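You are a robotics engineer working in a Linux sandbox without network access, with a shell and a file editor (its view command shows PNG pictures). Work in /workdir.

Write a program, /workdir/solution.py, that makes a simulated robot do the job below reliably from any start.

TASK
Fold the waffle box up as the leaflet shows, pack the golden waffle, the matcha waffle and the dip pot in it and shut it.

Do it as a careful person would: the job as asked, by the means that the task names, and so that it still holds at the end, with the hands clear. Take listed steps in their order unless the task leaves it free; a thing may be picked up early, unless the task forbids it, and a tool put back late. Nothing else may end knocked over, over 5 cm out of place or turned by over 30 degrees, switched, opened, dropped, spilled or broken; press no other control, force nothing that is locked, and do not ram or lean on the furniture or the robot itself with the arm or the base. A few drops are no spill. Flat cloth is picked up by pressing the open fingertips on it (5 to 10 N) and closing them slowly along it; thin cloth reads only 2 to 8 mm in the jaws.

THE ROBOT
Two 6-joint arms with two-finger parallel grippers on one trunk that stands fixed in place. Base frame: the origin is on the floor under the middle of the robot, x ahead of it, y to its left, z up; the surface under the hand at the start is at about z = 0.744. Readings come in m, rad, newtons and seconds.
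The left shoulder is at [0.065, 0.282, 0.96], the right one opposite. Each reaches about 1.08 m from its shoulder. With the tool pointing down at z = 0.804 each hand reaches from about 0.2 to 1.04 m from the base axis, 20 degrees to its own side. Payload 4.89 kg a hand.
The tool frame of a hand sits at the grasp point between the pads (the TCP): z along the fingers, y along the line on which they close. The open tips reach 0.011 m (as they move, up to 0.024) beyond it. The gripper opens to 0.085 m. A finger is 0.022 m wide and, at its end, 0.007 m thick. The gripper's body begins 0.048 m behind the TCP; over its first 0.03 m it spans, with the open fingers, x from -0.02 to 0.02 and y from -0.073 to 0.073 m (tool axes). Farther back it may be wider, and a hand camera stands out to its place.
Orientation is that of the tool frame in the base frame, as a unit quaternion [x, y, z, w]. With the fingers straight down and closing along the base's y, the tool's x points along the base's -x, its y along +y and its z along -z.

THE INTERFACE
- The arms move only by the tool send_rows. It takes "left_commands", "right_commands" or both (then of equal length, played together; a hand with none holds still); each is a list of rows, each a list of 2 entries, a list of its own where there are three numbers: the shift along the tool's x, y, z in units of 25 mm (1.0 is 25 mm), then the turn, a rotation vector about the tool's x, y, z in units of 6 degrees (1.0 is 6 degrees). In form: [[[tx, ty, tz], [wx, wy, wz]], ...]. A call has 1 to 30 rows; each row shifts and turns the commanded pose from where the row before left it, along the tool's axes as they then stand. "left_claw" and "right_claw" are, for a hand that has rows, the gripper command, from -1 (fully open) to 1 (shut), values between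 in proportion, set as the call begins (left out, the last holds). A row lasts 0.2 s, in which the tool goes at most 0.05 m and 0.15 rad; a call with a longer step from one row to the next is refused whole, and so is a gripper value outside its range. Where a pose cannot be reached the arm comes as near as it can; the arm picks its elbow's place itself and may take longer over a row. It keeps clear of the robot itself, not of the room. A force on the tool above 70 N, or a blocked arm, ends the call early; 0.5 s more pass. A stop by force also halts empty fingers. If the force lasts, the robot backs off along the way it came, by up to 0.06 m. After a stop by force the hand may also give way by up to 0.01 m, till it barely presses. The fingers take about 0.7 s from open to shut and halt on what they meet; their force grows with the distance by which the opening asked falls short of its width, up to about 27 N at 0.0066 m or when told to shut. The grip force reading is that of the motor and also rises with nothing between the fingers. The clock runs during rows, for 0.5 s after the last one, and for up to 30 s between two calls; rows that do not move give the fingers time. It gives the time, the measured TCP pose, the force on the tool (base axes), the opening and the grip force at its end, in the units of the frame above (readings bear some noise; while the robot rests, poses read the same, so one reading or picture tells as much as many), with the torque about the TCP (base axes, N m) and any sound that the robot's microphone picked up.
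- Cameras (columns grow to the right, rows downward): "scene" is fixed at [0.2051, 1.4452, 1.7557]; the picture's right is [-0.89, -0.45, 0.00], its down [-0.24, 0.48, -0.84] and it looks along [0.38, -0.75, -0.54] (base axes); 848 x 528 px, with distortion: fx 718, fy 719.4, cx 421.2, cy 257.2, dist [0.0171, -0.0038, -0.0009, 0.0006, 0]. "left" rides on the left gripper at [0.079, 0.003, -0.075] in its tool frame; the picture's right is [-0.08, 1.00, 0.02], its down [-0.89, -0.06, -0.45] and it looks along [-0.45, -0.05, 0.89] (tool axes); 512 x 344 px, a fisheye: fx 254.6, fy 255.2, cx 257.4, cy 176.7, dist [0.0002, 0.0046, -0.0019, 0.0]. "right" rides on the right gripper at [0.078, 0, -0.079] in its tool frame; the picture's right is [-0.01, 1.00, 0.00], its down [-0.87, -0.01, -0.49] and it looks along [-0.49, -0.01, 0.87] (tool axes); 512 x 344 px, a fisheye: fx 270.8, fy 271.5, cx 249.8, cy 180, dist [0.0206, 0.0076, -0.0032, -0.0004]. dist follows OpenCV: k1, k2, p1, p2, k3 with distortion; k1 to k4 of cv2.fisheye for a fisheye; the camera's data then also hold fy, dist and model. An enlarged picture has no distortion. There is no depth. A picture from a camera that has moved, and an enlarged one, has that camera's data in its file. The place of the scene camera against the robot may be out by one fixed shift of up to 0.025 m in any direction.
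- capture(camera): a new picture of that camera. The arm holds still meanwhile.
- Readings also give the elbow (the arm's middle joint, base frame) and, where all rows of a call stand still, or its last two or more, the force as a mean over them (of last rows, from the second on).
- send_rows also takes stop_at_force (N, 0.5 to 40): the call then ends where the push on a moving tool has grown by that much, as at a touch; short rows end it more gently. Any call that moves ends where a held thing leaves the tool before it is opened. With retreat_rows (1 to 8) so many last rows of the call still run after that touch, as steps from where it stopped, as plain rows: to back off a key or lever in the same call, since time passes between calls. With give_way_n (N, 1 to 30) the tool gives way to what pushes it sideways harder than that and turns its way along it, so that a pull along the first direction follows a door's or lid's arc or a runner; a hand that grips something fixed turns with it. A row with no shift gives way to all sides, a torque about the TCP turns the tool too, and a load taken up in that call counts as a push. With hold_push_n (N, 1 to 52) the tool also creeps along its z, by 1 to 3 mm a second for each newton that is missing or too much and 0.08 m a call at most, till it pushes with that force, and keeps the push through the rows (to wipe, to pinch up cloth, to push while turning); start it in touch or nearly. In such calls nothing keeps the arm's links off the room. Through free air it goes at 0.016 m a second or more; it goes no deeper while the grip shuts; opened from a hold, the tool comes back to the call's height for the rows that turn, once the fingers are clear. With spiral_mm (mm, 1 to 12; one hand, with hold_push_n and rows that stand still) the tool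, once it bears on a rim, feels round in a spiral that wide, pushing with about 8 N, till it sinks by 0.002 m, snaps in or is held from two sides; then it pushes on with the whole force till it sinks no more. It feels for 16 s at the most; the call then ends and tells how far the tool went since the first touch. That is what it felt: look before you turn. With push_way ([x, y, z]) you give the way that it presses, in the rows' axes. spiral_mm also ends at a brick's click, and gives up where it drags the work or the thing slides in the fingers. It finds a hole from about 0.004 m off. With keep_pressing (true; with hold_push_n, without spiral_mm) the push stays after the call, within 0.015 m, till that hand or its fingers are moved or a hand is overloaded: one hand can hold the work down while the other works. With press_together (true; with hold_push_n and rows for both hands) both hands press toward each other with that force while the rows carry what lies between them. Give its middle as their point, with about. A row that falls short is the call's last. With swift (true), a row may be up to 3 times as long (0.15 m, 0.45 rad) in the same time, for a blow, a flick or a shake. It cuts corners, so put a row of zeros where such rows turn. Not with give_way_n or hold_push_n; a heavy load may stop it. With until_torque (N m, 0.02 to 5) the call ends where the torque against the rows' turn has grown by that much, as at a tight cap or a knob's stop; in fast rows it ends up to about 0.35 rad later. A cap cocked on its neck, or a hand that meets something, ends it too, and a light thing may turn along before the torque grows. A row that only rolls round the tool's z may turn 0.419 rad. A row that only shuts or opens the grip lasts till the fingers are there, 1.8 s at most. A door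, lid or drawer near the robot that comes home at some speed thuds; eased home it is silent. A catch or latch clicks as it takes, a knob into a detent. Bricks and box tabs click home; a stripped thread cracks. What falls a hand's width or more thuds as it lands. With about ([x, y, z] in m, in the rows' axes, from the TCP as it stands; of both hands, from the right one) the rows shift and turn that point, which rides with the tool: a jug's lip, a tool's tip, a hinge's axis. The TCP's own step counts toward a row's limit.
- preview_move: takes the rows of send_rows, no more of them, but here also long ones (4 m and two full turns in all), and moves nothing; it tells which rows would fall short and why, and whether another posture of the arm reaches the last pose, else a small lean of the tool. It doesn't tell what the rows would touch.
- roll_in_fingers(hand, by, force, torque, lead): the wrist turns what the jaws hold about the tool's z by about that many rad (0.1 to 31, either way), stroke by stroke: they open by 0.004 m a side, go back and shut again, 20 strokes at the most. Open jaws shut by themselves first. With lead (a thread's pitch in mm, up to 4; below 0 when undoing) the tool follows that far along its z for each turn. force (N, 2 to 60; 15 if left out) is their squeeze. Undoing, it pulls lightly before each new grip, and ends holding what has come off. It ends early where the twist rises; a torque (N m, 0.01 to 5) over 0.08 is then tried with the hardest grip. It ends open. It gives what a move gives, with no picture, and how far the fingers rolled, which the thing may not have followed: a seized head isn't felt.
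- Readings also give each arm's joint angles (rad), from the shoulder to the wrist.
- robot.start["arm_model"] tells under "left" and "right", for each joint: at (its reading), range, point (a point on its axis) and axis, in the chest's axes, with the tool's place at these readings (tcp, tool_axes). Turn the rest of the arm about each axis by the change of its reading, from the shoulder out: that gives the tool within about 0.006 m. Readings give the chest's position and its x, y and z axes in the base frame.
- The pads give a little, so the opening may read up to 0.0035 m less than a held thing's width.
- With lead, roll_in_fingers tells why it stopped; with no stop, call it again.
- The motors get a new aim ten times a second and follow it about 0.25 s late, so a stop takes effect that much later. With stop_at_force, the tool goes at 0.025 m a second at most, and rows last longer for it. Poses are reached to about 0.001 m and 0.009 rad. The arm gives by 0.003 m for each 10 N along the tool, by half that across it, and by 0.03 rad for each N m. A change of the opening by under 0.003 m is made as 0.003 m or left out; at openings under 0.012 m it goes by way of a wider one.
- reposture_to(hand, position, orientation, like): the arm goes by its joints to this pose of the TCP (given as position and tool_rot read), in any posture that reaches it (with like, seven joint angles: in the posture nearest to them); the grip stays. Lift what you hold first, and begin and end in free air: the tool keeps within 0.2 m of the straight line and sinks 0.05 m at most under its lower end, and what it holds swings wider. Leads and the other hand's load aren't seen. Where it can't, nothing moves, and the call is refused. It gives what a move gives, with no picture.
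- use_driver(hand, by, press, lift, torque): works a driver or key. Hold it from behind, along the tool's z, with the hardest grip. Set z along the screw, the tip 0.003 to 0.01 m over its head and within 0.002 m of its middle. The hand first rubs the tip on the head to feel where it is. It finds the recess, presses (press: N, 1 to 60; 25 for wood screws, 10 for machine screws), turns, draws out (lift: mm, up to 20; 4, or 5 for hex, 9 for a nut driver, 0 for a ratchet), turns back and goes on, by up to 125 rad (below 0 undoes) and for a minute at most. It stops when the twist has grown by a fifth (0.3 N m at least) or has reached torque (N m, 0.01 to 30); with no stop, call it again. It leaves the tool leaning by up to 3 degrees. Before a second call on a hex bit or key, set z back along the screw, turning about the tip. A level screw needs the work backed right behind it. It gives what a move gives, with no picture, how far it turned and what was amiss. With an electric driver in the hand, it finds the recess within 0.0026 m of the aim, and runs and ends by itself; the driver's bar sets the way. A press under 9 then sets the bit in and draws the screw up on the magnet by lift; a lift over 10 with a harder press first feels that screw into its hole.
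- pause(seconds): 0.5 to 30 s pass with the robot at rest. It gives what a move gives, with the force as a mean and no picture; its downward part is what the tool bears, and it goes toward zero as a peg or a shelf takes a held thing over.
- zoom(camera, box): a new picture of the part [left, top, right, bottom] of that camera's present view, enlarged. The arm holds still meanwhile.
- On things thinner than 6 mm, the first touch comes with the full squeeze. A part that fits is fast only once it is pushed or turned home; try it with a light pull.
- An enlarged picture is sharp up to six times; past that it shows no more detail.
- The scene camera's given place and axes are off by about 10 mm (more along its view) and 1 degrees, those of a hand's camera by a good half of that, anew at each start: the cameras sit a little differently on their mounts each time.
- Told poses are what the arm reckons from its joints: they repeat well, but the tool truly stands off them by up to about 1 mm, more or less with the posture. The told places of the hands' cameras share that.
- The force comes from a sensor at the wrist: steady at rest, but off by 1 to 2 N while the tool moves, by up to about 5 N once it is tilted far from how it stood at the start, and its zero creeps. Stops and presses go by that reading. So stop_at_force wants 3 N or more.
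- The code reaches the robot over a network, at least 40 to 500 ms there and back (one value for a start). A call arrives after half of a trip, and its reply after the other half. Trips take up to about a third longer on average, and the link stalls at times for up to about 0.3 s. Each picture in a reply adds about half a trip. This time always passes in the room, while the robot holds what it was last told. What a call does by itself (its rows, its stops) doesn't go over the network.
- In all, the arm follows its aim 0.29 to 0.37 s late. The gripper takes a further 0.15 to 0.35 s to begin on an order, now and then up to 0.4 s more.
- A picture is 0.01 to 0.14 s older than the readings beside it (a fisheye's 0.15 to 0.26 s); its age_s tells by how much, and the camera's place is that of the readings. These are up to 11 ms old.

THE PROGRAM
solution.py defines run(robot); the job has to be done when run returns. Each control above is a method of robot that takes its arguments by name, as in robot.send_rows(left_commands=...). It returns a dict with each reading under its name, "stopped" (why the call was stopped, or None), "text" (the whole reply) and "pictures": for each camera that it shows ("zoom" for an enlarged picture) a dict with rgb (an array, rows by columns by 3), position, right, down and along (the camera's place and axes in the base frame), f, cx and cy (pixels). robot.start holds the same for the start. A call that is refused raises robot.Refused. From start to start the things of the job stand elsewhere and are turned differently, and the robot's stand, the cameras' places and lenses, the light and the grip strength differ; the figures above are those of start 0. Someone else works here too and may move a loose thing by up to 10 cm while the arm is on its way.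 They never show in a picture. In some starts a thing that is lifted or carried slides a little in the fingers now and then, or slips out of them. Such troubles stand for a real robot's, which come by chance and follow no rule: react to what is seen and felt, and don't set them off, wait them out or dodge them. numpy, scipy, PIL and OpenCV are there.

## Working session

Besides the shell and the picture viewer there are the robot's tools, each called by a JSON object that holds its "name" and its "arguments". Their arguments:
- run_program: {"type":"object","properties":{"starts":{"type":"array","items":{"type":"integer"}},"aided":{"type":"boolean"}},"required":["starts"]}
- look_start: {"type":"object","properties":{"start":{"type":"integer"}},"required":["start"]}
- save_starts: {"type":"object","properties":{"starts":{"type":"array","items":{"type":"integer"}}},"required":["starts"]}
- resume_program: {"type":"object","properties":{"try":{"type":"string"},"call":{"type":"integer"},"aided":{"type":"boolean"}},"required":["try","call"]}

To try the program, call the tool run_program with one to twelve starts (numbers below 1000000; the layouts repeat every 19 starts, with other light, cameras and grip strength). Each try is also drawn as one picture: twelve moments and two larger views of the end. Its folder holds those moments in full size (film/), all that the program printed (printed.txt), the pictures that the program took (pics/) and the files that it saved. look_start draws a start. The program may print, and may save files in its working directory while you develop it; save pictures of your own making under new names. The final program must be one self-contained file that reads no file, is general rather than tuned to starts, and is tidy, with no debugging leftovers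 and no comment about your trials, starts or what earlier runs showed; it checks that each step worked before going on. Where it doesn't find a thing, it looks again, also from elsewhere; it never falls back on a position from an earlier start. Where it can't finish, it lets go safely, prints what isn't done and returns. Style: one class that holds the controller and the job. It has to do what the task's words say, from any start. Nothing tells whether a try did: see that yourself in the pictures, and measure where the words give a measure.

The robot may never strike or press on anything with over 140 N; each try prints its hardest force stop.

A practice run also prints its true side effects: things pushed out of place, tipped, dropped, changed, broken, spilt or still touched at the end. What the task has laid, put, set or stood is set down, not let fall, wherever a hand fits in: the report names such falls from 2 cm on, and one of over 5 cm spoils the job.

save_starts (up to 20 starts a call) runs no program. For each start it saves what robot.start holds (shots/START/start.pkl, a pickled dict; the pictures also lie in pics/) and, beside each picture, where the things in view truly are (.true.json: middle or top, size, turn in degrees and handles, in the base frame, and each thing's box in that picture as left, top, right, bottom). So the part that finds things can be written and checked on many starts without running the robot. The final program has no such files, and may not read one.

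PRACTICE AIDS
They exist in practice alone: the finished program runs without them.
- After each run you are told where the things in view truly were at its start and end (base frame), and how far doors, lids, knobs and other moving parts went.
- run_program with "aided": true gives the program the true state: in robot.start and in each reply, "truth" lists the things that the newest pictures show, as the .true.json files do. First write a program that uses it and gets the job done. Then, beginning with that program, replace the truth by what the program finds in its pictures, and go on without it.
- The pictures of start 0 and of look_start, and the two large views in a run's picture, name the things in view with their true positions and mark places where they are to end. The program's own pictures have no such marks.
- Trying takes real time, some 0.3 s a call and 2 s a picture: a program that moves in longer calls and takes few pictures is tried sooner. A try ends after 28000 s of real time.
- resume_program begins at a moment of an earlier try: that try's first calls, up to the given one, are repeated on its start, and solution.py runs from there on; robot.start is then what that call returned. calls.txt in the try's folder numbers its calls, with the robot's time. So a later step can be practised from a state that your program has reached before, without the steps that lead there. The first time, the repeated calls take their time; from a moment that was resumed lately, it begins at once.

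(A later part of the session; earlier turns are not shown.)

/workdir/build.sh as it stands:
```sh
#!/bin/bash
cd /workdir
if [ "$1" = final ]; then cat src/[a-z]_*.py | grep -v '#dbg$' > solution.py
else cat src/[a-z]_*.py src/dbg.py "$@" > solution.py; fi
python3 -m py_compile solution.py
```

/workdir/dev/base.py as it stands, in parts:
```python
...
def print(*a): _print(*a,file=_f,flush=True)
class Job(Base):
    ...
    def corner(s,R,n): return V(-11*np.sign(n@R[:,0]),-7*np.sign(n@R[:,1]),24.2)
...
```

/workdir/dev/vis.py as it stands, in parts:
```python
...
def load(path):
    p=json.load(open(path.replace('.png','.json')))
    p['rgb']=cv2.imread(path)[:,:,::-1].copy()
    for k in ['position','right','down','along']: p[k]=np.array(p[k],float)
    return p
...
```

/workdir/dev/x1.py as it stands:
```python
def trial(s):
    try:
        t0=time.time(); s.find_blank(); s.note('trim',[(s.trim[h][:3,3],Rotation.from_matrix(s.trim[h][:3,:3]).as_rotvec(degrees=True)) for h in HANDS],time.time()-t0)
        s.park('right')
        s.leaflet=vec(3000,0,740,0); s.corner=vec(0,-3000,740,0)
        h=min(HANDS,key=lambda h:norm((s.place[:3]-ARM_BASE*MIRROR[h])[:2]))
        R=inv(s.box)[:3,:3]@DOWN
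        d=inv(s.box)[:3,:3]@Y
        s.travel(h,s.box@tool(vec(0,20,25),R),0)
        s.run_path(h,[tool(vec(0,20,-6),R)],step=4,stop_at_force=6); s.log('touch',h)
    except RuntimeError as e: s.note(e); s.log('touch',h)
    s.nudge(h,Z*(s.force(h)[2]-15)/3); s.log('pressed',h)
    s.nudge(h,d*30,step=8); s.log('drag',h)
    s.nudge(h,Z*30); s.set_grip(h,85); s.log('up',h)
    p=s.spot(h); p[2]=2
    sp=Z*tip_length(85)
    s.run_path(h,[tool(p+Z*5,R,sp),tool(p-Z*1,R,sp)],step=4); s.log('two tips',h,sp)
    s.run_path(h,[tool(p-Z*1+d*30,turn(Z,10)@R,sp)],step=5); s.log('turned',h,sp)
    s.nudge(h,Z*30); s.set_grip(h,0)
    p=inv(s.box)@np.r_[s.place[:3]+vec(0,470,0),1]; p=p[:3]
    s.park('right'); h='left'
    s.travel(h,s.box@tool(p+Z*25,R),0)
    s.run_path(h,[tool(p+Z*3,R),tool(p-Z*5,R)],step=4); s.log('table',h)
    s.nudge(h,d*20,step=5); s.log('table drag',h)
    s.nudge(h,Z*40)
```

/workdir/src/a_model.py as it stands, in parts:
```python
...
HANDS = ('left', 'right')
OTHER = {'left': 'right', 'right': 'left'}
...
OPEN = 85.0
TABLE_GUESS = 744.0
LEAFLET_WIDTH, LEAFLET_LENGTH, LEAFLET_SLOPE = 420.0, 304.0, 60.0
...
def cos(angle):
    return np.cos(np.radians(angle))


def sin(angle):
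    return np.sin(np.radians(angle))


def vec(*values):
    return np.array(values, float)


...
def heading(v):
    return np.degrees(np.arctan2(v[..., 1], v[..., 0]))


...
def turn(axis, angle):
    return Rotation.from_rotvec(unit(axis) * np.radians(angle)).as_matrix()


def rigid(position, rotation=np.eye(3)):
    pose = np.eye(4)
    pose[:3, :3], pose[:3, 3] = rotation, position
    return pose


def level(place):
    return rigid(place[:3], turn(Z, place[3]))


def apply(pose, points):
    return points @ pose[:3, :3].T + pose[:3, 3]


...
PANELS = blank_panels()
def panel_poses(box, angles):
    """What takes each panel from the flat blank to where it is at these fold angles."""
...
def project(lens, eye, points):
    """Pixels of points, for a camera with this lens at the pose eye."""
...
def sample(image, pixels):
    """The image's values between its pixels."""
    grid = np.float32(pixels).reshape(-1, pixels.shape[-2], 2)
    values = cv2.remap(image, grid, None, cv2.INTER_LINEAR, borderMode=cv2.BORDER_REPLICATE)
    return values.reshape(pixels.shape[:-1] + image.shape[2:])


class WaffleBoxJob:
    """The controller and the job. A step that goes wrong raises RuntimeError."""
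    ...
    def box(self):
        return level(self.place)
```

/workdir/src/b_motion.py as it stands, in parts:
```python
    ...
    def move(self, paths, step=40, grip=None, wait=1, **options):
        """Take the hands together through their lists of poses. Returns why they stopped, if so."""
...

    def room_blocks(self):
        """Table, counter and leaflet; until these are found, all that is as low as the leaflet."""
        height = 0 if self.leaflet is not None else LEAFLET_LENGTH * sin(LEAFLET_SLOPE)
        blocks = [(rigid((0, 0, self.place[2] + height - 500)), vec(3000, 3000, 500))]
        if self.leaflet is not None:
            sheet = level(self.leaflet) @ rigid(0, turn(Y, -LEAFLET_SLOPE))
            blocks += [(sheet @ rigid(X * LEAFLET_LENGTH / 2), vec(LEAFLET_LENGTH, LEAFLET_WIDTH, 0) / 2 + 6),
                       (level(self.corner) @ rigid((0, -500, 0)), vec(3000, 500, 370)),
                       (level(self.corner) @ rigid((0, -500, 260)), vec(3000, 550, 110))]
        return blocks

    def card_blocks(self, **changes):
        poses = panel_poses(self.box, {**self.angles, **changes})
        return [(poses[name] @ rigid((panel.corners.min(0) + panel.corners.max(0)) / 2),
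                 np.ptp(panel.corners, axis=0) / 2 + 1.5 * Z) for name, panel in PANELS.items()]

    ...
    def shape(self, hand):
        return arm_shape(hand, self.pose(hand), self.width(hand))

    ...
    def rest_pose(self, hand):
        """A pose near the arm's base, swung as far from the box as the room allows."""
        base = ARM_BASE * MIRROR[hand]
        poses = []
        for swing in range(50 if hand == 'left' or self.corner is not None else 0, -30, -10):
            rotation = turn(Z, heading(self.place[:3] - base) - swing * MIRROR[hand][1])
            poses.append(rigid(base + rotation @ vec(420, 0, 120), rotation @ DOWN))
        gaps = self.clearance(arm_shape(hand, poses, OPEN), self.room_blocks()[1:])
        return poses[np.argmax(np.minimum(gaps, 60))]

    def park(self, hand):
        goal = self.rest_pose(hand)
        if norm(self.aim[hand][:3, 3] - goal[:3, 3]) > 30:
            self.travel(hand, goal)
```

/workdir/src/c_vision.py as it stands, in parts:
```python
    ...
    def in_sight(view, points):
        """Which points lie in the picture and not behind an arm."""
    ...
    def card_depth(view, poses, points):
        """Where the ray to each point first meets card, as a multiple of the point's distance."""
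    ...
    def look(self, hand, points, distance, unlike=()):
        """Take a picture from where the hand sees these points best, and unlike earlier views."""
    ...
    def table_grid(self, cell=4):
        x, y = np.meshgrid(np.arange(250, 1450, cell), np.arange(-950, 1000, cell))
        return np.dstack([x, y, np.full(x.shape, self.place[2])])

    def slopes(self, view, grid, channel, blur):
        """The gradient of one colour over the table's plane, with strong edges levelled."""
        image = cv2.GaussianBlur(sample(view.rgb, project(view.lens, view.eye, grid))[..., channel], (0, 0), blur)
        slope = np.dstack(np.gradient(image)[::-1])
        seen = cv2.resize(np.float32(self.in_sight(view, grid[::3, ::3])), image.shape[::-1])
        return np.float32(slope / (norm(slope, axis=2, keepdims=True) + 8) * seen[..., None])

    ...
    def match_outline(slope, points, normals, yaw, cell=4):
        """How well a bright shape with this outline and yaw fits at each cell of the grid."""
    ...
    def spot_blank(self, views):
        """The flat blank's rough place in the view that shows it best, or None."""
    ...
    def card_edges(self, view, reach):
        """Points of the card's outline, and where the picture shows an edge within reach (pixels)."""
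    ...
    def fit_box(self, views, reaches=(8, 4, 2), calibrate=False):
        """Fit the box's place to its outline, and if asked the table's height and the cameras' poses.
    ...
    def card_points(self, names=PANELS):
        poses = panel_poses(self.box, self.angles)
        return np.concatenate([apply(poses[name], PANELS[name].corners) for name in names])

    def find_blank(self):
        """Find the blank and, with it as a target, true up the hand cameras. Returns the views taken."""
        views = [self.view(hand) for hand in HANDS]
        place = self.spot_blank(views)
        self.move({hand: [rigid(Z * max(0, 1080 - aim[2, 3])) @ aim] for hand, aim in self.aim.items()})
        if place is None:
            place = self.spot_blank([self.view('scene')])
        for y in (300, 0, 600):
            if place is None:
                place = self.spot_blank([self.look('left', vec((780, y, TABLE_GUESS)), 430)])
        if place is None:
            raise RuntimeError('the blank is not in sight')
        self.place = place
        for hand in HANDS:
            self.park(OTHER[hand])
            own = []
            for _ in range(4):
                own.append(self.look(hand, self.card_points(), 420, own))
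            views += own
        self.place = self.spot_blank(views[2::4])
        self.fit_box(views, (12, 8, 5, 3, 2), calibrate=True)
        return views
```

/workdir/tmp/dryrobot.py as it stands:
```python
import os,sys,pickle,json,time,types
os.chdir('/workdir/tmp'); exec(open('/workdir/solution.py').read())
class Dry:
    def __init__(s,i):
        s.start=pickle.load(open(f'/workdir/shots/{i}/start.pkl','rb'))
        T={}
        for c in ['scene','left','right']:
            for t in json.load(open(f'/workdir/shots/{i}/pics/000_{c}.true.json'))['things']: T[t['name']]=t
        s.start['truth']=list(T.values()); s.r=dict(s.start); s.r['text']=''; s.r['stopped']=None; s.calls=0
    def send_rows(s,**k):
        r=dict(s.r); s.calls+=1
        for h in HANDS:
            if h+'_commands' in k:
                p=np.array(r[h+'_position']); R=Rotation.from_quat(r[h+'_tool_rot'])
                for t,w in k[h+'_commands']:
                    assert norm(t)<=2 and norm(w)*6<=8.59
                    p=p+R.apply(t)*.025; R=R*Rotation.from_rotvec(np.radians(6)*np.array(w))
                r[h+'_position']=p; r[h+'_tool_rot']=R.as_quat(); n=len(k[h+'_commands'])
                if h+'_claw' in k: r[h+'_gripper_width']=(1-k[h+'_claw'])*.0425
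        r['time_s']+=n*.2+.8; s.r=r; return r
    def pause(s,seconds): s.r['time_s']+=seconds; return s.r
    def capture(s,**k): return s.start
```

```bash
cd /workdir && python3 - <<'EOF'
s=open('src/b_motion.py').read()
a=s.index("    def room_blocks"); b=s.index("    def card_blocks")
s=s[:a]+'''    def room_blocks(self):
        """Table, leaflet, counter and its shelf; until these are found, all as low as the leaflet."""
        if self.leaflet is None:
            return [(rigid((1300, 0, self.place[2])), vec(1000, 3000, LEAFLET_LENGTH * sin(LEAFLET_SLOPE)))]
        sheet = level(self.leaflet) @ rigid(0, turn(Y, -LEAFLET_SLOPE)) @ rigid(X * LEAFLET_LENGTH / 2)
        return [(rigid((0, 0, self.place[2] - 500)), vec(3000, 3000, 500)),
                (sheet, vec(LEAFLET_LENGTH, LEAFLET_WIDTH, 0) / 2 + 6),
                (level(self.corner) @ rigid((0, -500, 0)), vec(3000, 500, 370)),
                (level(self.corner) @ rigid((0, -500, 260)), vec(3000, 550, 110))]

'''+s[b:]
s=s.replace("self.room_blocks()[1:])","self.room_blocks())")
open('src/b_motion.py','w').write(s)
s=open('src/c_vision.py').read()
a=s.index("    def find_blank(self):")
s=s[:a]+'''    def find_table(self, views):
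        """The corner where the table's front edge meets the counter on the right."""
        grid = self.table_grid()
        above = SimpleNamespace(eye=rigid(self.place[:3] + 1e4 * Z))
        card = np.isfinite(self.card_depth(above, panel_poses(self.box, self.angles), grid))
        bare = cv2.dilate(np.uint8(card), np.ones((11, 11))) == 0
        slopes = np.array([self.slopes(view, grid, 0, 1.2, 2) * bare[..., None] for view in views])
        cells = grid[..., :2] - self.place[:2]

        def strongest(across, near, far, start, end, signed):
            along = across[::-1] * (-1, 1)
            offsets, lengths = cells @ across, cells @ along
            inside = (offsets > near) & (offsets < far) & (lengths > start) & (lengths < end)
            steps = slopes[:, inside] @ across
            votes = ((steps if signed else abs(steps)) - abs(slopes[:, inside] @ along)).sum(0)
            sums = np.convolve(np.bincount(np.int32(offsets[inside] - near), votes), np.hanning(21), 'same')
            return sums.max(), near + sums.argmax()

        (_, front), yaw = max((strongest(vec(cos(yaw), sin(yaw)), -380, -30, -650, 550, False), yaw)
                              for yaw in np.arange(-45, 80, 0.5))
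        _, end = strongest(vec(sin(yaw), -cos(yaw)), 300, 1100, front, front + 400, True)
        self.corner = np.r_[self.place[:3] + turn(Z, yaw) @ vec(front, -end, 0), yaw]

    def find_leaflet(self, views):
        """Fit the leaning white sheet to the views, beginning with its lower edge on the table."""
        grid = self.table_grid()
        slope = sum(self.slopes(view, grid, 2, 1.5) for view in views)
        across = np.outer(np.linspace(-0.48, 0.48, 40) * LEAFLET_WIDTH, Y)
        up = turn(Y, -LEAFLET_SLOPE) @ X
        rising = np.outer(np.linspace(0.03, 0.97, 20) * LEAFLET_LENGTH, up)
        border = np.concatenate([across, rising + Y * LEAFLET_WIDTH / 2, rising - Y * LEAFLET_WIDTH / 2])
        outward = np.repeat([-up, Y, -Y], (40, 20, 20), 0)

        def best_of(places):
            poses = np.array([level(place) for place in places])
            inner, outer = ((border + gap * outward) @ poses[:, :3, :3].transpose(0, 2, 1) + poses[:, None, :3, 3]
                            for gap in (-5, 5))
            total = 0
            for view in views:
                white, beside = (sample(view.rgb, project(view.lens, view.eye, points))[..., 2]
                                 for points in (inner, outer))
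                total += (np.clip(white - beside, -20, 110) * self.in_sight(view, inner)).sum(1)
            return places[np.argmax(total)]

        behind = apply(inv(level(self.corner)), grid)[..., 0] > 250
        behind &= norm(grid - apply(self.box, 60 * Y), axis=2) > 175
        places = []
        for yaw in self.corner[3] + np.arange(-60, 61, 3):
            fit = self.match_outline(slope, across, np.tile(-X, (40, 1)), yaw) * behind
            middle = grid.reshape(-1, 3)[fit.argmax()]
            places += [np.r_[middle + turn(Z, yaw) @ Y * shift, yaw] for shift in range(-160, 161, 8)]
        place = best_of(places)
        for size in (6, 3, 1.5):
            place = best_of([place + size * vec(x, y, 0, yaw / 4) for x, y, yaw in product(range(-2, 3), repeat=3)])
        self.leaflet = place

    def survey(self):
        """Find the blank, the table and the leaflet, and true up the hand cameras on the blank."""
        views = [self.view(hand) for hand in HANDS]
        place = self.spot_blank(views)
        self.move({hand: [rigid(Z * max(0, 1080 - aim[2, 3])) @ aim] for hand, aim in self.aim.items()})
        if place is None:
            place = self.spot_blank([self.view('scene')])
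        for y in (300, 0, 600):
            if place is None:
                place = self.spot_blank([self.look('left', vec((780, y, TABLE_GUESS)), 430)])
        if place is None:
            raise RuntimeError('the blank is not in sight')
        self.place = place
        for hand in HANDS:
            self.park(OTHER[hand])
            own = []
            for _ in range(4):
                own.append(self.look(hand, self.card_points(), 420, own))
            views += own + [self.view(OTHER[hand])]
            self.fit_box(views, (12, 8, 5, 3, 2), calibrate=True)
            self.find_table(views)
            self.find_leaflet(views)
            self.note('room', self.corner, self.leaflet)  #dbg
        return views

'''
s=s.replace("def slopes(self, view, grid, channel, blur):","def slopes(self, view, grid, channel, blur, faint=8):").replace("keepdims=True) + 8)","keepdims=True) + faint)")
open('src/c_vision.py','w').write(s)
EOF
sed -i 's/s.find_blank()/s.survey()/; /s.leaflet=vec(3000/d' dev/x1.py; ./build.sh dev/x1.py; cat >> tmp/dryrobot.py <<'EOF'
def topmap(s,views,extra=()):
    g=s.table_grid(); acc=np.zeros(g.shape); n=np.zeros(g.shape[:2])+1e-6
    for v in views:
        m=s.in_sight(v,g); acc+=sample(v.rgb,project(v.lens,v.eye,g))*m[...,None]; n+=m
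    im=np.uint8(np.clip(acc/n[...,None]*1.2,0,255))[:,:,::-1].copy()
    def poly(P,c,cl=False): cv2.polylines(im,[np.int32((P[:,:2]-g[0,0,:2])/4*16)],cl,c,1,cv2.LINE_AA,4)
    if s.corner is not None: poly(apply(level(s.corner),vec((600,0,0),(0,0,0),(0,1200,0))),(0,0,255))
    if s.leaflet is not None: poly(apply(level(s.leaflet),vec((60,210,0),(0,210,0),(0,-210,0),(60,-210,0))),(255,0,0))
    for f in s.foods.values(): poly(apply(level(f.place),vec((1,1,0),(1,-1,0),(-1,-1,0),(-1,1,0))*f.size/2),(255,255,0),True)
    for pl in extra:
        for p in PANELS.values(): poly(apply(level(pl),p.corners),(0,255,0),True)
    return im.transpose(1,0,2)[::-1,::-1][40:280,30:460].copy()
def mosaic(ims,c,name='m0.png'):
    ims=list(ims)
    while len(ims)%c: ims.append(ims[0]*0)
    cv2.imwrite(name,np.vstack([np.hstack(ims[k:k+c]) for k in range(0,len(ims),c)]))
EOF
cat > tmp/t2.py <<'EOF'
exec(open('/workdir/tmp/dryrobot.py').read())
ims=[]; R={}
for i in range(19):
    s=WaffleBoxJob(Dry(i)); s.keep=lambda v:0
    t=s.truth('waffle box'); s.place=np.r_[np.array(t['centre'][:2])*1e3,t['foot_top_z'][0]*1e3,t['yaw']]
    V=[s.view(h) for h in HANDS]; t0=time.time()
    s.find_table(V); t1=time.time(); s.find_leaflet(V); print(i,s.corner,s.leaflet,'%.1f %.1f'%(t1-t0,time.time()-t1))
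    R[i]=(s.place,s.corner,s.leaflet)
    ims.append(topmap(s,V))
mosaic(ims,4); pickle.dump(R,open('rooms.pkl','wb'))
EOF
python3 tmp/t2.py
```

```text
0 [ 636.7 -574.4  744.     2. ] [995.9 163.4 744.  -13.8] 0.7 0.6
1 [ 593.5 -650.4  741.     1. ] [1024.9  -15.9  741.    -9.1] 0.7 0.6
2 [ 997.9 -439.7  748.    33. ] [1068.1  319.8  748.    34.5] 0.7 0.6
3 [ 519.5 -725.8  748.    -7.5] [1050.3  -45.6  748.   -21.8] 0.6 0.6
4 [ 596.  -668.6  741.     0.5] [1006.  -180.5  741.     4.2] 0.7 0.6
5 [ 714.  -547.   734.    11.5] [1058.5  101.3  734.    14.9] 0.7 0.6
6 [ 604.2 -712.2  732.    -2.5] [962.9 -20.4 732.   -5.5] 0.7 0.6
7 [ 904.6 -147.4  733.    39.5] [858.1 542.9 733.   41. ] 0.6 0.6
8 [322.7 165.2 745.  -41.5] [1070.8  363.7  745.   -77.1] 0.7 0.6
9 [ 983.9 -455.   741.    32. ] [994.9 341.5 741.   44. ] 0.7 0.6
10 [ 451.6 -680.2  732.   -12.5] [ 960.5 -159.5  732.   -21.1] 0.7 0.6
11 [ 703.2 -558.7  733.    11. ] [1038.8   46.6  733.    -4.8] 0.7 0.6
12 [ 456.4 -810.   738.   -11.5] [1008.6 -226.4  738.   -12.6] 0.7 0.6
13 [ 518.9 -774.1  749.   -11. ] [1025.  -254.6  749.   -27.5] 0.7 0.6
14 [ 689.8 -560.8  742.     6.5] [1120.5  126.   742.     8.4] 0.7 0.6
15 [ 763.  -507.8  735.    10.5] [1144.9  171.8  735.    10.9] 0.7 0.6
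16 [ 677.1 -598.1  745.     7. ] [1012.1   15.   745.     3.2] 0.7 0.6
17 [ 787.3 -422.5  739.    15. ] [1042.5  231.4  739.    21. ] 0.7 0.6
18 [898.5 -88.9 742.   42.5] [880.6 605.7 742.   35.8] 0.7 0.6
```

View /workdir/tmp/m0.png

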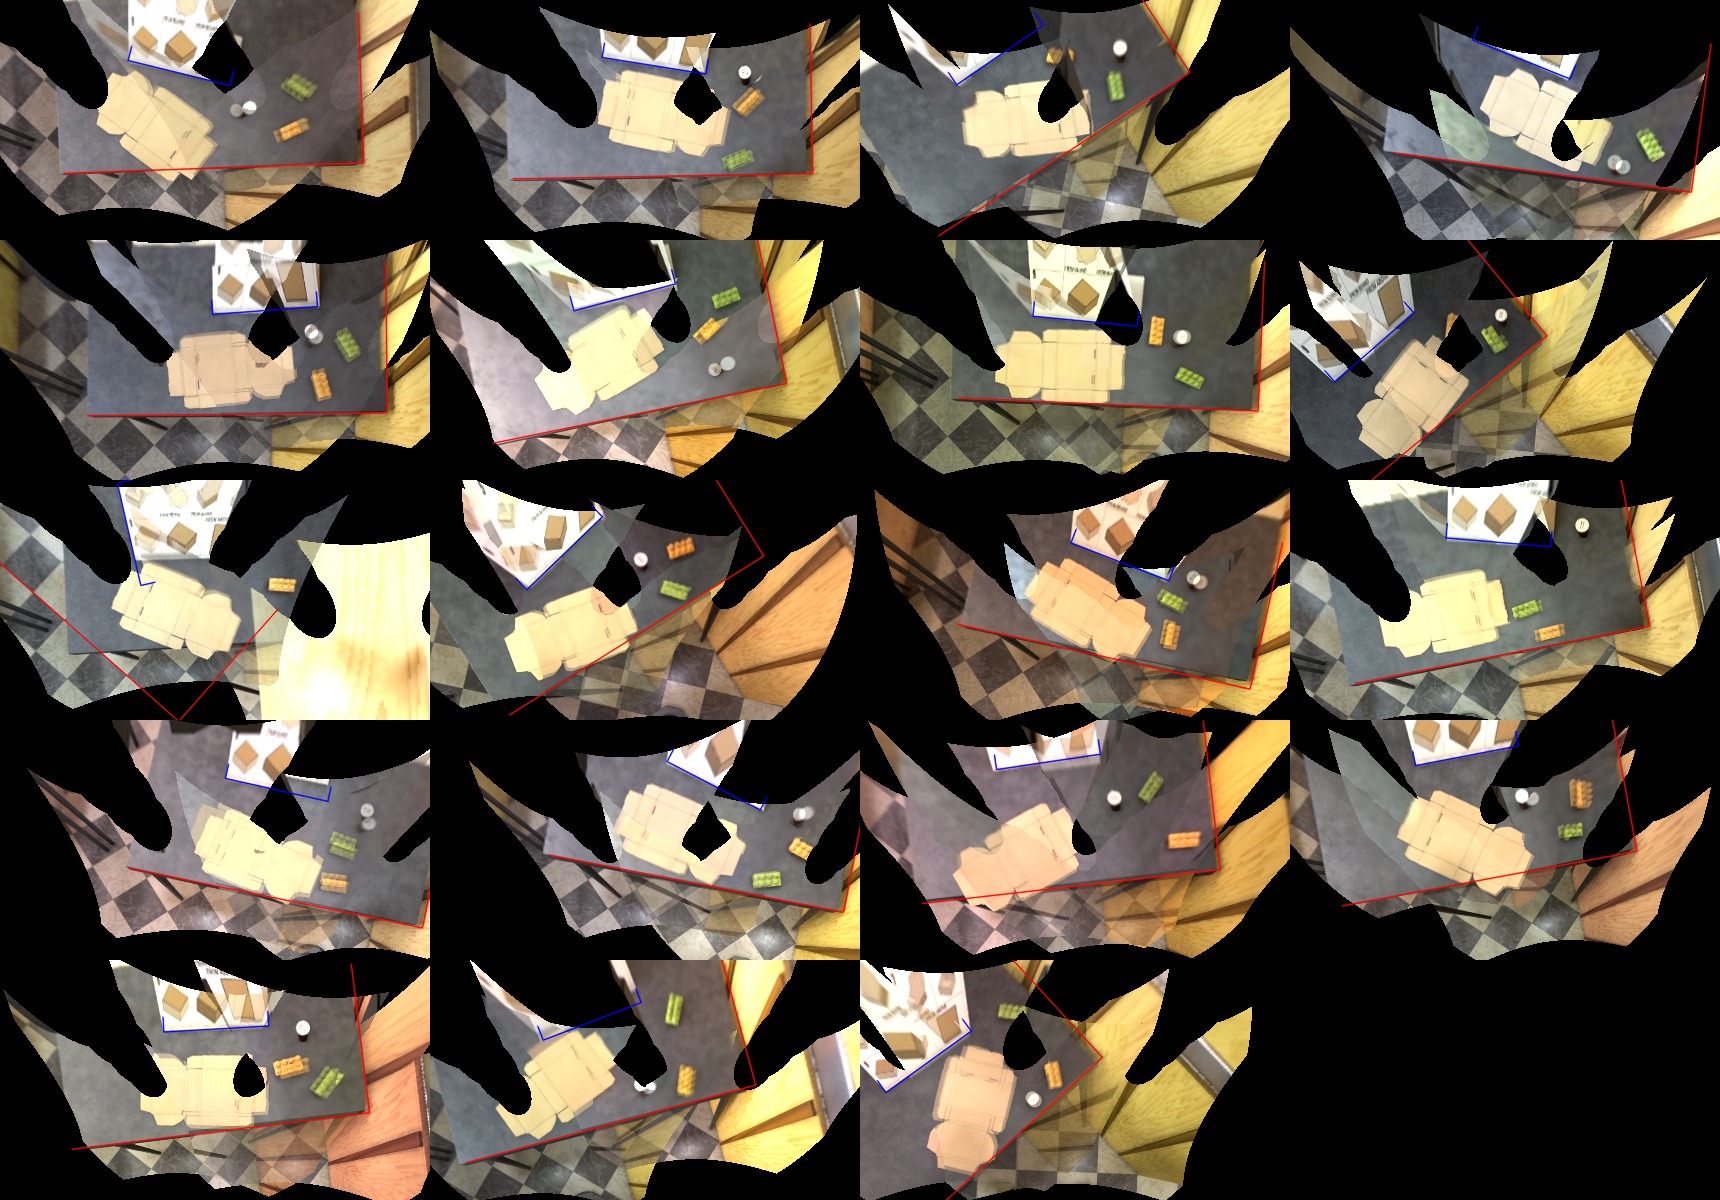

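```bash
cd /workdir && sed -i 's/rotation @ vec(420, 0, 120)/rotation @ vec(420, 0, REST_HEIGHT - base[2])/' src/b_motion.py && sed -i 's/max(0, 1080 - aim\[2, 3\])/max(0, REST_HEIGHT - aim[2, 3])/' src/c_vision.py && sed -i 's/^TABLE_GUESS = 744.0/TABLE_GUESS = 744.0\nREST_HEIGHT = 1160.0  # a hand at this height is above the leaflet and the counter/' src/a_model.py && ./build.sh dev/x1.py && cat > tmp/t3.py <<'EOF'
exec(open('/workdir/tmp/dryrobot.py').read())
R=pickle.load(open('rooms.pkl','rb'))
R[8]=(R[8][0],vec(650,-580,745,1.5),vec(1000,150,745,1)); R[9]=(R[9][0],vec(930,-350,741,29),R[9][2]); pickle.dump(R,open('rooms.pkl','wb'))
for i in range(19):
    s=WaffleBoxJob(Dry(i)); s.keep=lambda v:0; s.note=lambda *a:print(i,*a) if a[0]=='travel' else 0
    s.spot_blank=lambda v:R[i][0].copy(); s.fit_box=lambda *a,**k:1
    s.find_table=lambda v:setattr(s,'corner',R[i][1]); s.find_leaflet=lambda v:setattr(s,'leaflet',R[i][2])
    t0=time.time()
    try: V=s.survey()
    except RuntimeError as e: print(i,e); continue
    if i in (1,18): print([(v.camera[0],(v.eye[:3,3]-apply(s.box,60*Y)).round().astype(int).tolist(),int(heading(v.eye[:3,0])),round(s.in_sight(v,s.card_points()).mean(),2).item()) for v in V],s.reply['time_s'],time.time()-t0)
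EOF
python3 tmp/t3.py
```

```text
[('l', [-348, 109, 418], 85, 0.82), ('r', [-293, -372, 323], 92, 0.41), ('l', [-348, 109, 418], 85, 1.0), ('l', [-348, 109, 418], 85, 1.0), ('l', [-348, 109, 418], 85, 1.0), ('l', [-348, 109, 418], 85, 1.0), ('r', [-293, -372, 323], 92, 0.71), ('r', [-293, -372, 323], 92, 0.71), ('r', [-293, -372, 323], 92, 0.71), ('r', [-293, -372, 323], 92, 0.71), ('r', [-293, -372, 323], 92, 0.71), ('l', [-348, 109, 418], 85, 1.0)] 76.8 0.7713539600372314
[('l', [-189, 49, 414], 93, 0.98), ('r', [-218, -457, 390], 87, 0.82), ('l', [-189, 49, 414], 93, 1.0), ('l', [-189, 49, 414], 93, 1.0), ('l', [-189, 49, 414], 93, 1.0), ('l', [-189, 49, 414], 93, 1.0), ('r', [-218, -457, 390], 87, 0.91), ('r', [-218, -457, 390], 87, 0.91), ('r', [-218, -457, 390], 87, 0.91), ('r', [-218, -457, 390], 87, 0.91), ('r', [-218, -457, 390], 87, 0.91), ('l', [-189, 49, 414], 93, 1.0)] 58.8 0.827124834060669
```

```bash
cd /workdir && python3 - <<'EOF'
s=open('tmp/dryrobot.py').read()
s=s.replace("    def capture(s,**k): return s.start\n","""    def capture(s,camera):
        p=dict(s.start['pictures'][camera])
        if camera!='scene':
            T=[rigid(r[camera+'_position'],Rotation.from_quat(r[camera+'_tool_rot']).as_matrix()) for r in (s.start,s.r)]; T=T[1]@inv(T[0])
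            p['position']=apply(T,np.array(p['position']))
            for k in ('right','down','along'): p[k]=T[:3,:3]@p[k]
        return {'pictures':{camera:p}}
""")
open('tmp/dryrobot.py','w').write(s)
EOF
python3 tmp/t3.py
```

```text
[('l', [-348, 109, 418], 85, 0.82), ('r', [-293, -372, 323], 92, 0.41), ('l', [4, -3, 421], -90, 1.0), ('l', [-93, 53, 421], 119, 0.92), ('l', [-238, -3, 421], -146, 0.99), ('l', [4, 417, 421], -129, 1.0), ('r', [-467, -208, 498], 121, 0.91), ('r', [-93, -59, 422], 90, 1.0), ('r', [4, -3, 422], -89, 1.0), ('r', [-206, 118, 421], -176, 0.96), ('r', [4, -245, 422], 0, 0.94), ('l', [-451, 598, 497], 107, 0.45)] 62.99999999999999 1.023599624633789
[('l', [-189, 49, 414], 93, 0.98), ('r', [-218, -457, 390], 87, 0.82), ('l', [-3, -4, 422], 119, 1.0), ('l', [-3, -116, 422], -29, 1.0), ('l', [-59, 94, 422], -120, 0.99), ('l', [119, -214, 421], -150, 1.0), ('r', [-423, -598, 492], 138, 0.29), ('r', [-59, -101, 421], -29, 1.0), ('r', [-124, -214, 421], -153, 0.95), ('r', [-3, -424, 422], 129, 1.0), ('r', [-213, -125, 421], 63, 0.92), ('l', [-425, 242, 491], 143, 0.82)] 70.6 1.0759944915771484
```

{"name": "run_program", "arguments": {"starts": [8], "aided": true}}

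```text
start 8: the program ran to its end; ended at 137 s after 46 calls; force stops 0; side effects: none; picture: runs/041_start8/film.png
truly, at the start (base frame, m): waffle box middle [0.786, 0.224, 0.746], turned 158.0 degrees; golden waffle middle [0.871, -0.254, 0.755], turned 86.0 degrees; waffle box inside top [0.785, 0.222, 0.748], turned 158.0 degrees; matcha waffle middle [0.767, -0.464, 0.755], turned 103.0 degrees; dip pot middle [0.854, -0.369, 0.757], turned 35.0 degrees; waffle box right back ear middle [0.638, 0.173, 0.746], turned to 0.0 degrees (shut 90.0, open 0.0); waffle box right side middle [0.676, 0.268, 0.746], turned to 0.0 degrees (shut 90.0, open 0.0); waffle box right lid wing middle [0.61, 0.074, 0.746], turned to 0.0 degrees (shut 90.0, open 0.0); waffle box back wall middle [0.747, 0.128, 0.746], turned to -0.0 degrees (shut 90.0, open 0.0); waffle box lid middle [0.711, 0.037, 0.746], turned to -0.0 degrees (shut 90.0, open 0.0); waffle box right front ear middle [0.714, 0.363, 0.746], turned to -0.0 degrees (shut 90.0, open 0.0); waffle box front wall middle [0.824, 0.32, 0.746], turned to -0.0 degrees (shut 90.0, open 0.0); waffle box lid flap middle [0.676, -0.049, 0.746], turned to 0.0 degrees (shut 90.0, open 0.0); number caller middle [0.679, -0.894, 0.972], turned 4.0 degrees; waffle box left back ear middle [0.857, 0.085, 0.746], turned to 0.0 degrees (shut 90.0, open 0.0); waffle box wall top middle [0.835, 0.348, 0.746], turned to -0.0 degrees (shut 90.0, open 0.0)
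truly, at the end (base frame, m): waffle box middle [0.786, 0.243, 0.746], turned 158.0 degrees; golden waffle middle [0.871, -0.254, 0.755], turned 86.0 degrees; waffle box inside top [0.786, 0.242, 0.748], turned 158.0 degrees; matcha waffle middle [0.767, -0.464, 0.755], turned 103.0 degrees; dip pot middle [0.854, -0.369, 0.757], turned 35.0 degrees; waffle box inner wall middle [0.846, 0.395, 0.746], turned to -0.0 degrees (shut 90.0, open 0.0); waffle box right front ear middle [0.714, 0.382, 0.746], turned to 0.0 degrees (shut 90.0, open 0.0); waffle box wall top middle [0.835, 0.367, 0.746], turned to 0.0 degrees (shut 90.0, open 0.0); waffle box front wall middle [0.824, 0.339, 0.746], turned to 0.0 degrees (shut 90.0, open 0.0); waffle box right side middle [0.676, 0.287, 0.746], turned to 0.0 degrees (shut 90.0, open 0.0); waffle box left front ear middle [0.934, 0.295, 0.746], turned to 0.0 degrees (shut 90.0, open 0.0)
truly, parts that move: waffle box right back ear turns from 90 (shut) to 0 (open) degrees: 0 at the start, 0 to 0 on the way, 0 at the end; waffle box right side turns from 90 (shut) to 0 (open) degrees: 0 at the start, 0 to 0 on the way, 0 at the end; waffle box right lid wing turns from 90 (shut) to 0 (open) degrees: 0 at the start, 0 to 0 on the way, 0 at the end; waffle box back wall turns from 90 (shut) to 0 (open) degrees: -0 at the start, -0 to -0 on the way, 0 at the end; waffle box lid turns from 90 (shut) to 0 (open) degrees: -0 at the start, -0 to -0 on the way, -0 at the end; waffle box right front ear turns from 90 (shut) to 0 (open) degrees: -0 at the start, -0 to -0 on the way, 0 at the end; waffle box front wall turns from 90 (shut) to 0 (open) degrees: -0 at the start, -0 to -0 on the way, 0 at the end; waffle box lid flap turns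 from 90 (shut) to 0 (open) degrees: 0 at the start, 0 to 0 on the way, 0 at the end
```

```bash
cd /workdir; cat > last.sh <<'EOF'
#!/bin/bash
# usage: last.sh [grep-pattern] [run prefix]
cd /workdir; n=${2:-$(ls runs | sort -V | tail -1 | cut -d_ -f1)_}
for d in $(ls -d runs/${n}* | sort -V); do echo "== $d"; grep -v '^[0-9]* view ' $d/log.txt | grep -E "${1:-.}" | sed 's/  */ /g; s/\[ /[/g; s/ \]/]/g' | cut -c1-220; done
EOF
./last.sh
```

```text
== runs/041_start8
0 spot_blank (np.float32(0.70062184), array([782., 230., 744., 159.]))
39 fit_box share 0.86 n 1674 rms 0.20 [782.9 224. 746. 158.4] true-est [-2.9 -1.2 -1.5] yaw -0.4 t0
39 room [672.1 -585.7 746. 4.] [979.1 126. 746. 3.2]
86 fit_box share 0.83 n 2866 rms 0.27 [783.6 224. 745.2 158.2] true-est [-2.3 -0.9 -0.7] yaw -0.2 t0
86 room [672.8 -586.7 745.2 4.] [980.6 126. 745.2 2.5]
86 trim [(array([-2.5, -4. , -4.4]), array([-0.6, -0.4, -0.5])), (array([3.7, 3.4, 2.8]), array([0.6, -0.4, 0.1]))] 75.90336799621582
108 >> ["stopped in row 8 (left hand): the force on the tool changed by as much as was asked; the commanded pose now lies on the row's line, as far along as th"]
108 the left arm stopped: stopped in row 8 (left hand): the force on the tool changed by as much as was asked; the commanded pose now lies on the row's line, as far along as the tool got
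108 touch l at [0.2 20.1 1.3] err [0. 0. 0.] F [-0.8 -0.1 1.7] w0.0 true-est [-2.3 -0.9 -0.7] yaw -0.2 t0
110 pressed l at [0.3 20. 1.2] err [0. 0. 4.3] F [1.2 -0.1 8.9] w0.0 true-est [-2.3 -0.9 -0.7] yaw -0.2 t0
112 drag l at [10. -5.6 1.3] err [-1.3 2.1 4.4] F [-1.8 4.7 8.7] w0.0 true-est [4.8 -18.6 -0.7] yaw -0.2 t0
116 up l at [11.7 -7.5 26.4] err [0.3 0.3 -0.5] F [-0.7 -0.1 -0.1] w85.3 true-est [4.8 -18.6 -0.7] yaw -0.2 t0
119 two tips l at [11.1 -7.3 1.3] err [-0.6 0.1 0.3] F [-0.5 -0.3 2.6] w85.3 true-est [4.8 -18.6 -0.7] yaw -0.2 t0
121 turned l at [22.4 -35.5 1.4] err [-0.4 -0.2 0.4] F [-1.2 0.9 2.6] w85.3 true-est [4.8 -18.6 -0.7] yaw -0.2 t0
134 table l at [173.5 -437. -6.2] err [-0.7 -0.6 -1.2] F [-0.3 -0.3 0.3] w0.0 true-est [4.8 -18.6 -0.7] yaw -0.2 t0
135 table drag l at [181.4 -455. -6.4] err [-0.1 -0.1 -1.4] F [-0.5 0.4 -0.1] w0.0 true-est [4.8 -18.6 -0.7] yaw -0.2 t0
```

```bash
cd /workdir
cat >> tmp/dryrobot.py <<'EOF'
def load(run,k):
    v,state,truth=pickle.load(open(f'/workdir/runs/{run}/view%03d.pkl'%k,'rb'))
    v=SimpleNamespace(**v); v.rgb=np.float32(v.lens['rgb']); return v,state,truth
def restore(run,k):
    v,state,truth=load(run,k); s=WaffleBoxJob(Dry(0)); s.__dict__.update(state); s.reply=dict(truth=truth or [],time_s=0); s.note=print; s.keep=lambda v:0; return s,v
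EOF
cat > tmp/t4.py <<'EOF'
exec(open('/workdir/tmp/dryrobot.py').read())
for off in (0,-.5):
  for sel in (range(1,13),(1,3,4,5,6,12),(7,8,9,10,11)):
    s,_=restore('041_start8',12); V=[load('041_start8',k)[0] for k in sel]
    for v in V: v.lens['cx']+=off; v.lens['cy']+=off
    s.fit_box(V,(12,8,5,3,2,2,2),True)
    r=[]
    for v in V:
        p,px,n,c=s.card_edges(v,2)
        if len(p): e=((project(v.lens,v.eye,apply(s.box,p))-px)*n).sum(1); r.append('%.2f/%.2f'%(np.median(e),np.median(abs(e))*1.48))
    print('   ',r)
print({k:v for k,v in V[0].lens.items() if k!='rgb'})
mosaic([load('041_start8',k)[0].lens['rgb'][:,:,::-1] for k in (3,4,5,6,9,11)],3)
EOF
python3 tmp/t4.py
```

```text
fit_box share 0.85 n 2917 rms 0.27 [783.6 224.  745.2 158.2] true-est [-2.3 -0.9 -0.7] yaw -0.2 t0
    ['0.02/0.29', '-0.10/0.19', '-0.05/0.23', '-0.00/0.33', '-0.04/0.24', '-0.10/0.22', '-0.19/0.31', '0.07/0.34', '0.02/0.31', '-0.21/0.34', '-0.01/0.28', '-0.12/0.18']
fit_box share 0.85 n 1476 rms 0.21 [783.1 224.  745.6 158.2] true-est [-2.7 -1.1 -1.1] yaw -0.2 t0
    ['0.00/0.21', '0.01/0.22', '-0.06/0.27', '-0.06/0.19', '-0.09/0.23', '-0.06/0.11']
fit_box share 0.88 n 1381 rms 0.27 [784.6 224.1 744.5 158.1] true-est [-1.3 -0.5 -0. ] yaw -0.1 t0
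    ['-0.21/0.37', '-0.03/0.22', '-0.02/0.27', '-0.13/0.31', '-0.01/0.25']
fit_box share 0.84 n 2908 rms 0.27 [783.6 224.  745.2 158.2] true-est [-2.3 -0.9 -0.7] yaw -0.2 t0
    ['0.02/0.30', '-0.11/0.20', '-0.05/0.23', '-0.01/0.34', '-0.04/0.23', '-0.09/0.21', '-0.18/0.30', '0.07/0.34', '0.03/0.30', '-0.20/0.33', '-0.02/0.28', '-0.14/0.22']
fit_box share 0.85 n 1477 rms 0.21 [783.1 223.9 745.6 158.2] true-est [-2.6 -1.1 -1.1] yaw -0.2 t0
    ['-0.01/0.22', '0.02/0.21', '-0.06/0.27', '-0.06/0.18', '-0.09/0.22', '-0.07/0.12']
fit_box share 0.88 n 1384 rms 0.27 [784.6 224.1 744.5 158.1] true-est [-1.3 -0.4 -0. ] yaw -0.1 t0
    ['-0.21/0.36', '-0.03/0.22', '-0.02/0.26', '-0.12/0.32', '0.00/0.26']
{'position': array([ 0.3, -0.2,  1.2]), 'right': array([-0.7,  0.7, -0. ]), 'down': array([0.6, 0.7, 0.4]), 'along': array([ 0.3,  0.3, -0.9]), 'f': 287.5, 'cx': 259.8, 'cy': 172.1, 'fy': 288.2, 'dist': array([-0.1,  0. , -0. , -0. ]), 'model': 'fisheye', 'age_s': 0.201}
```

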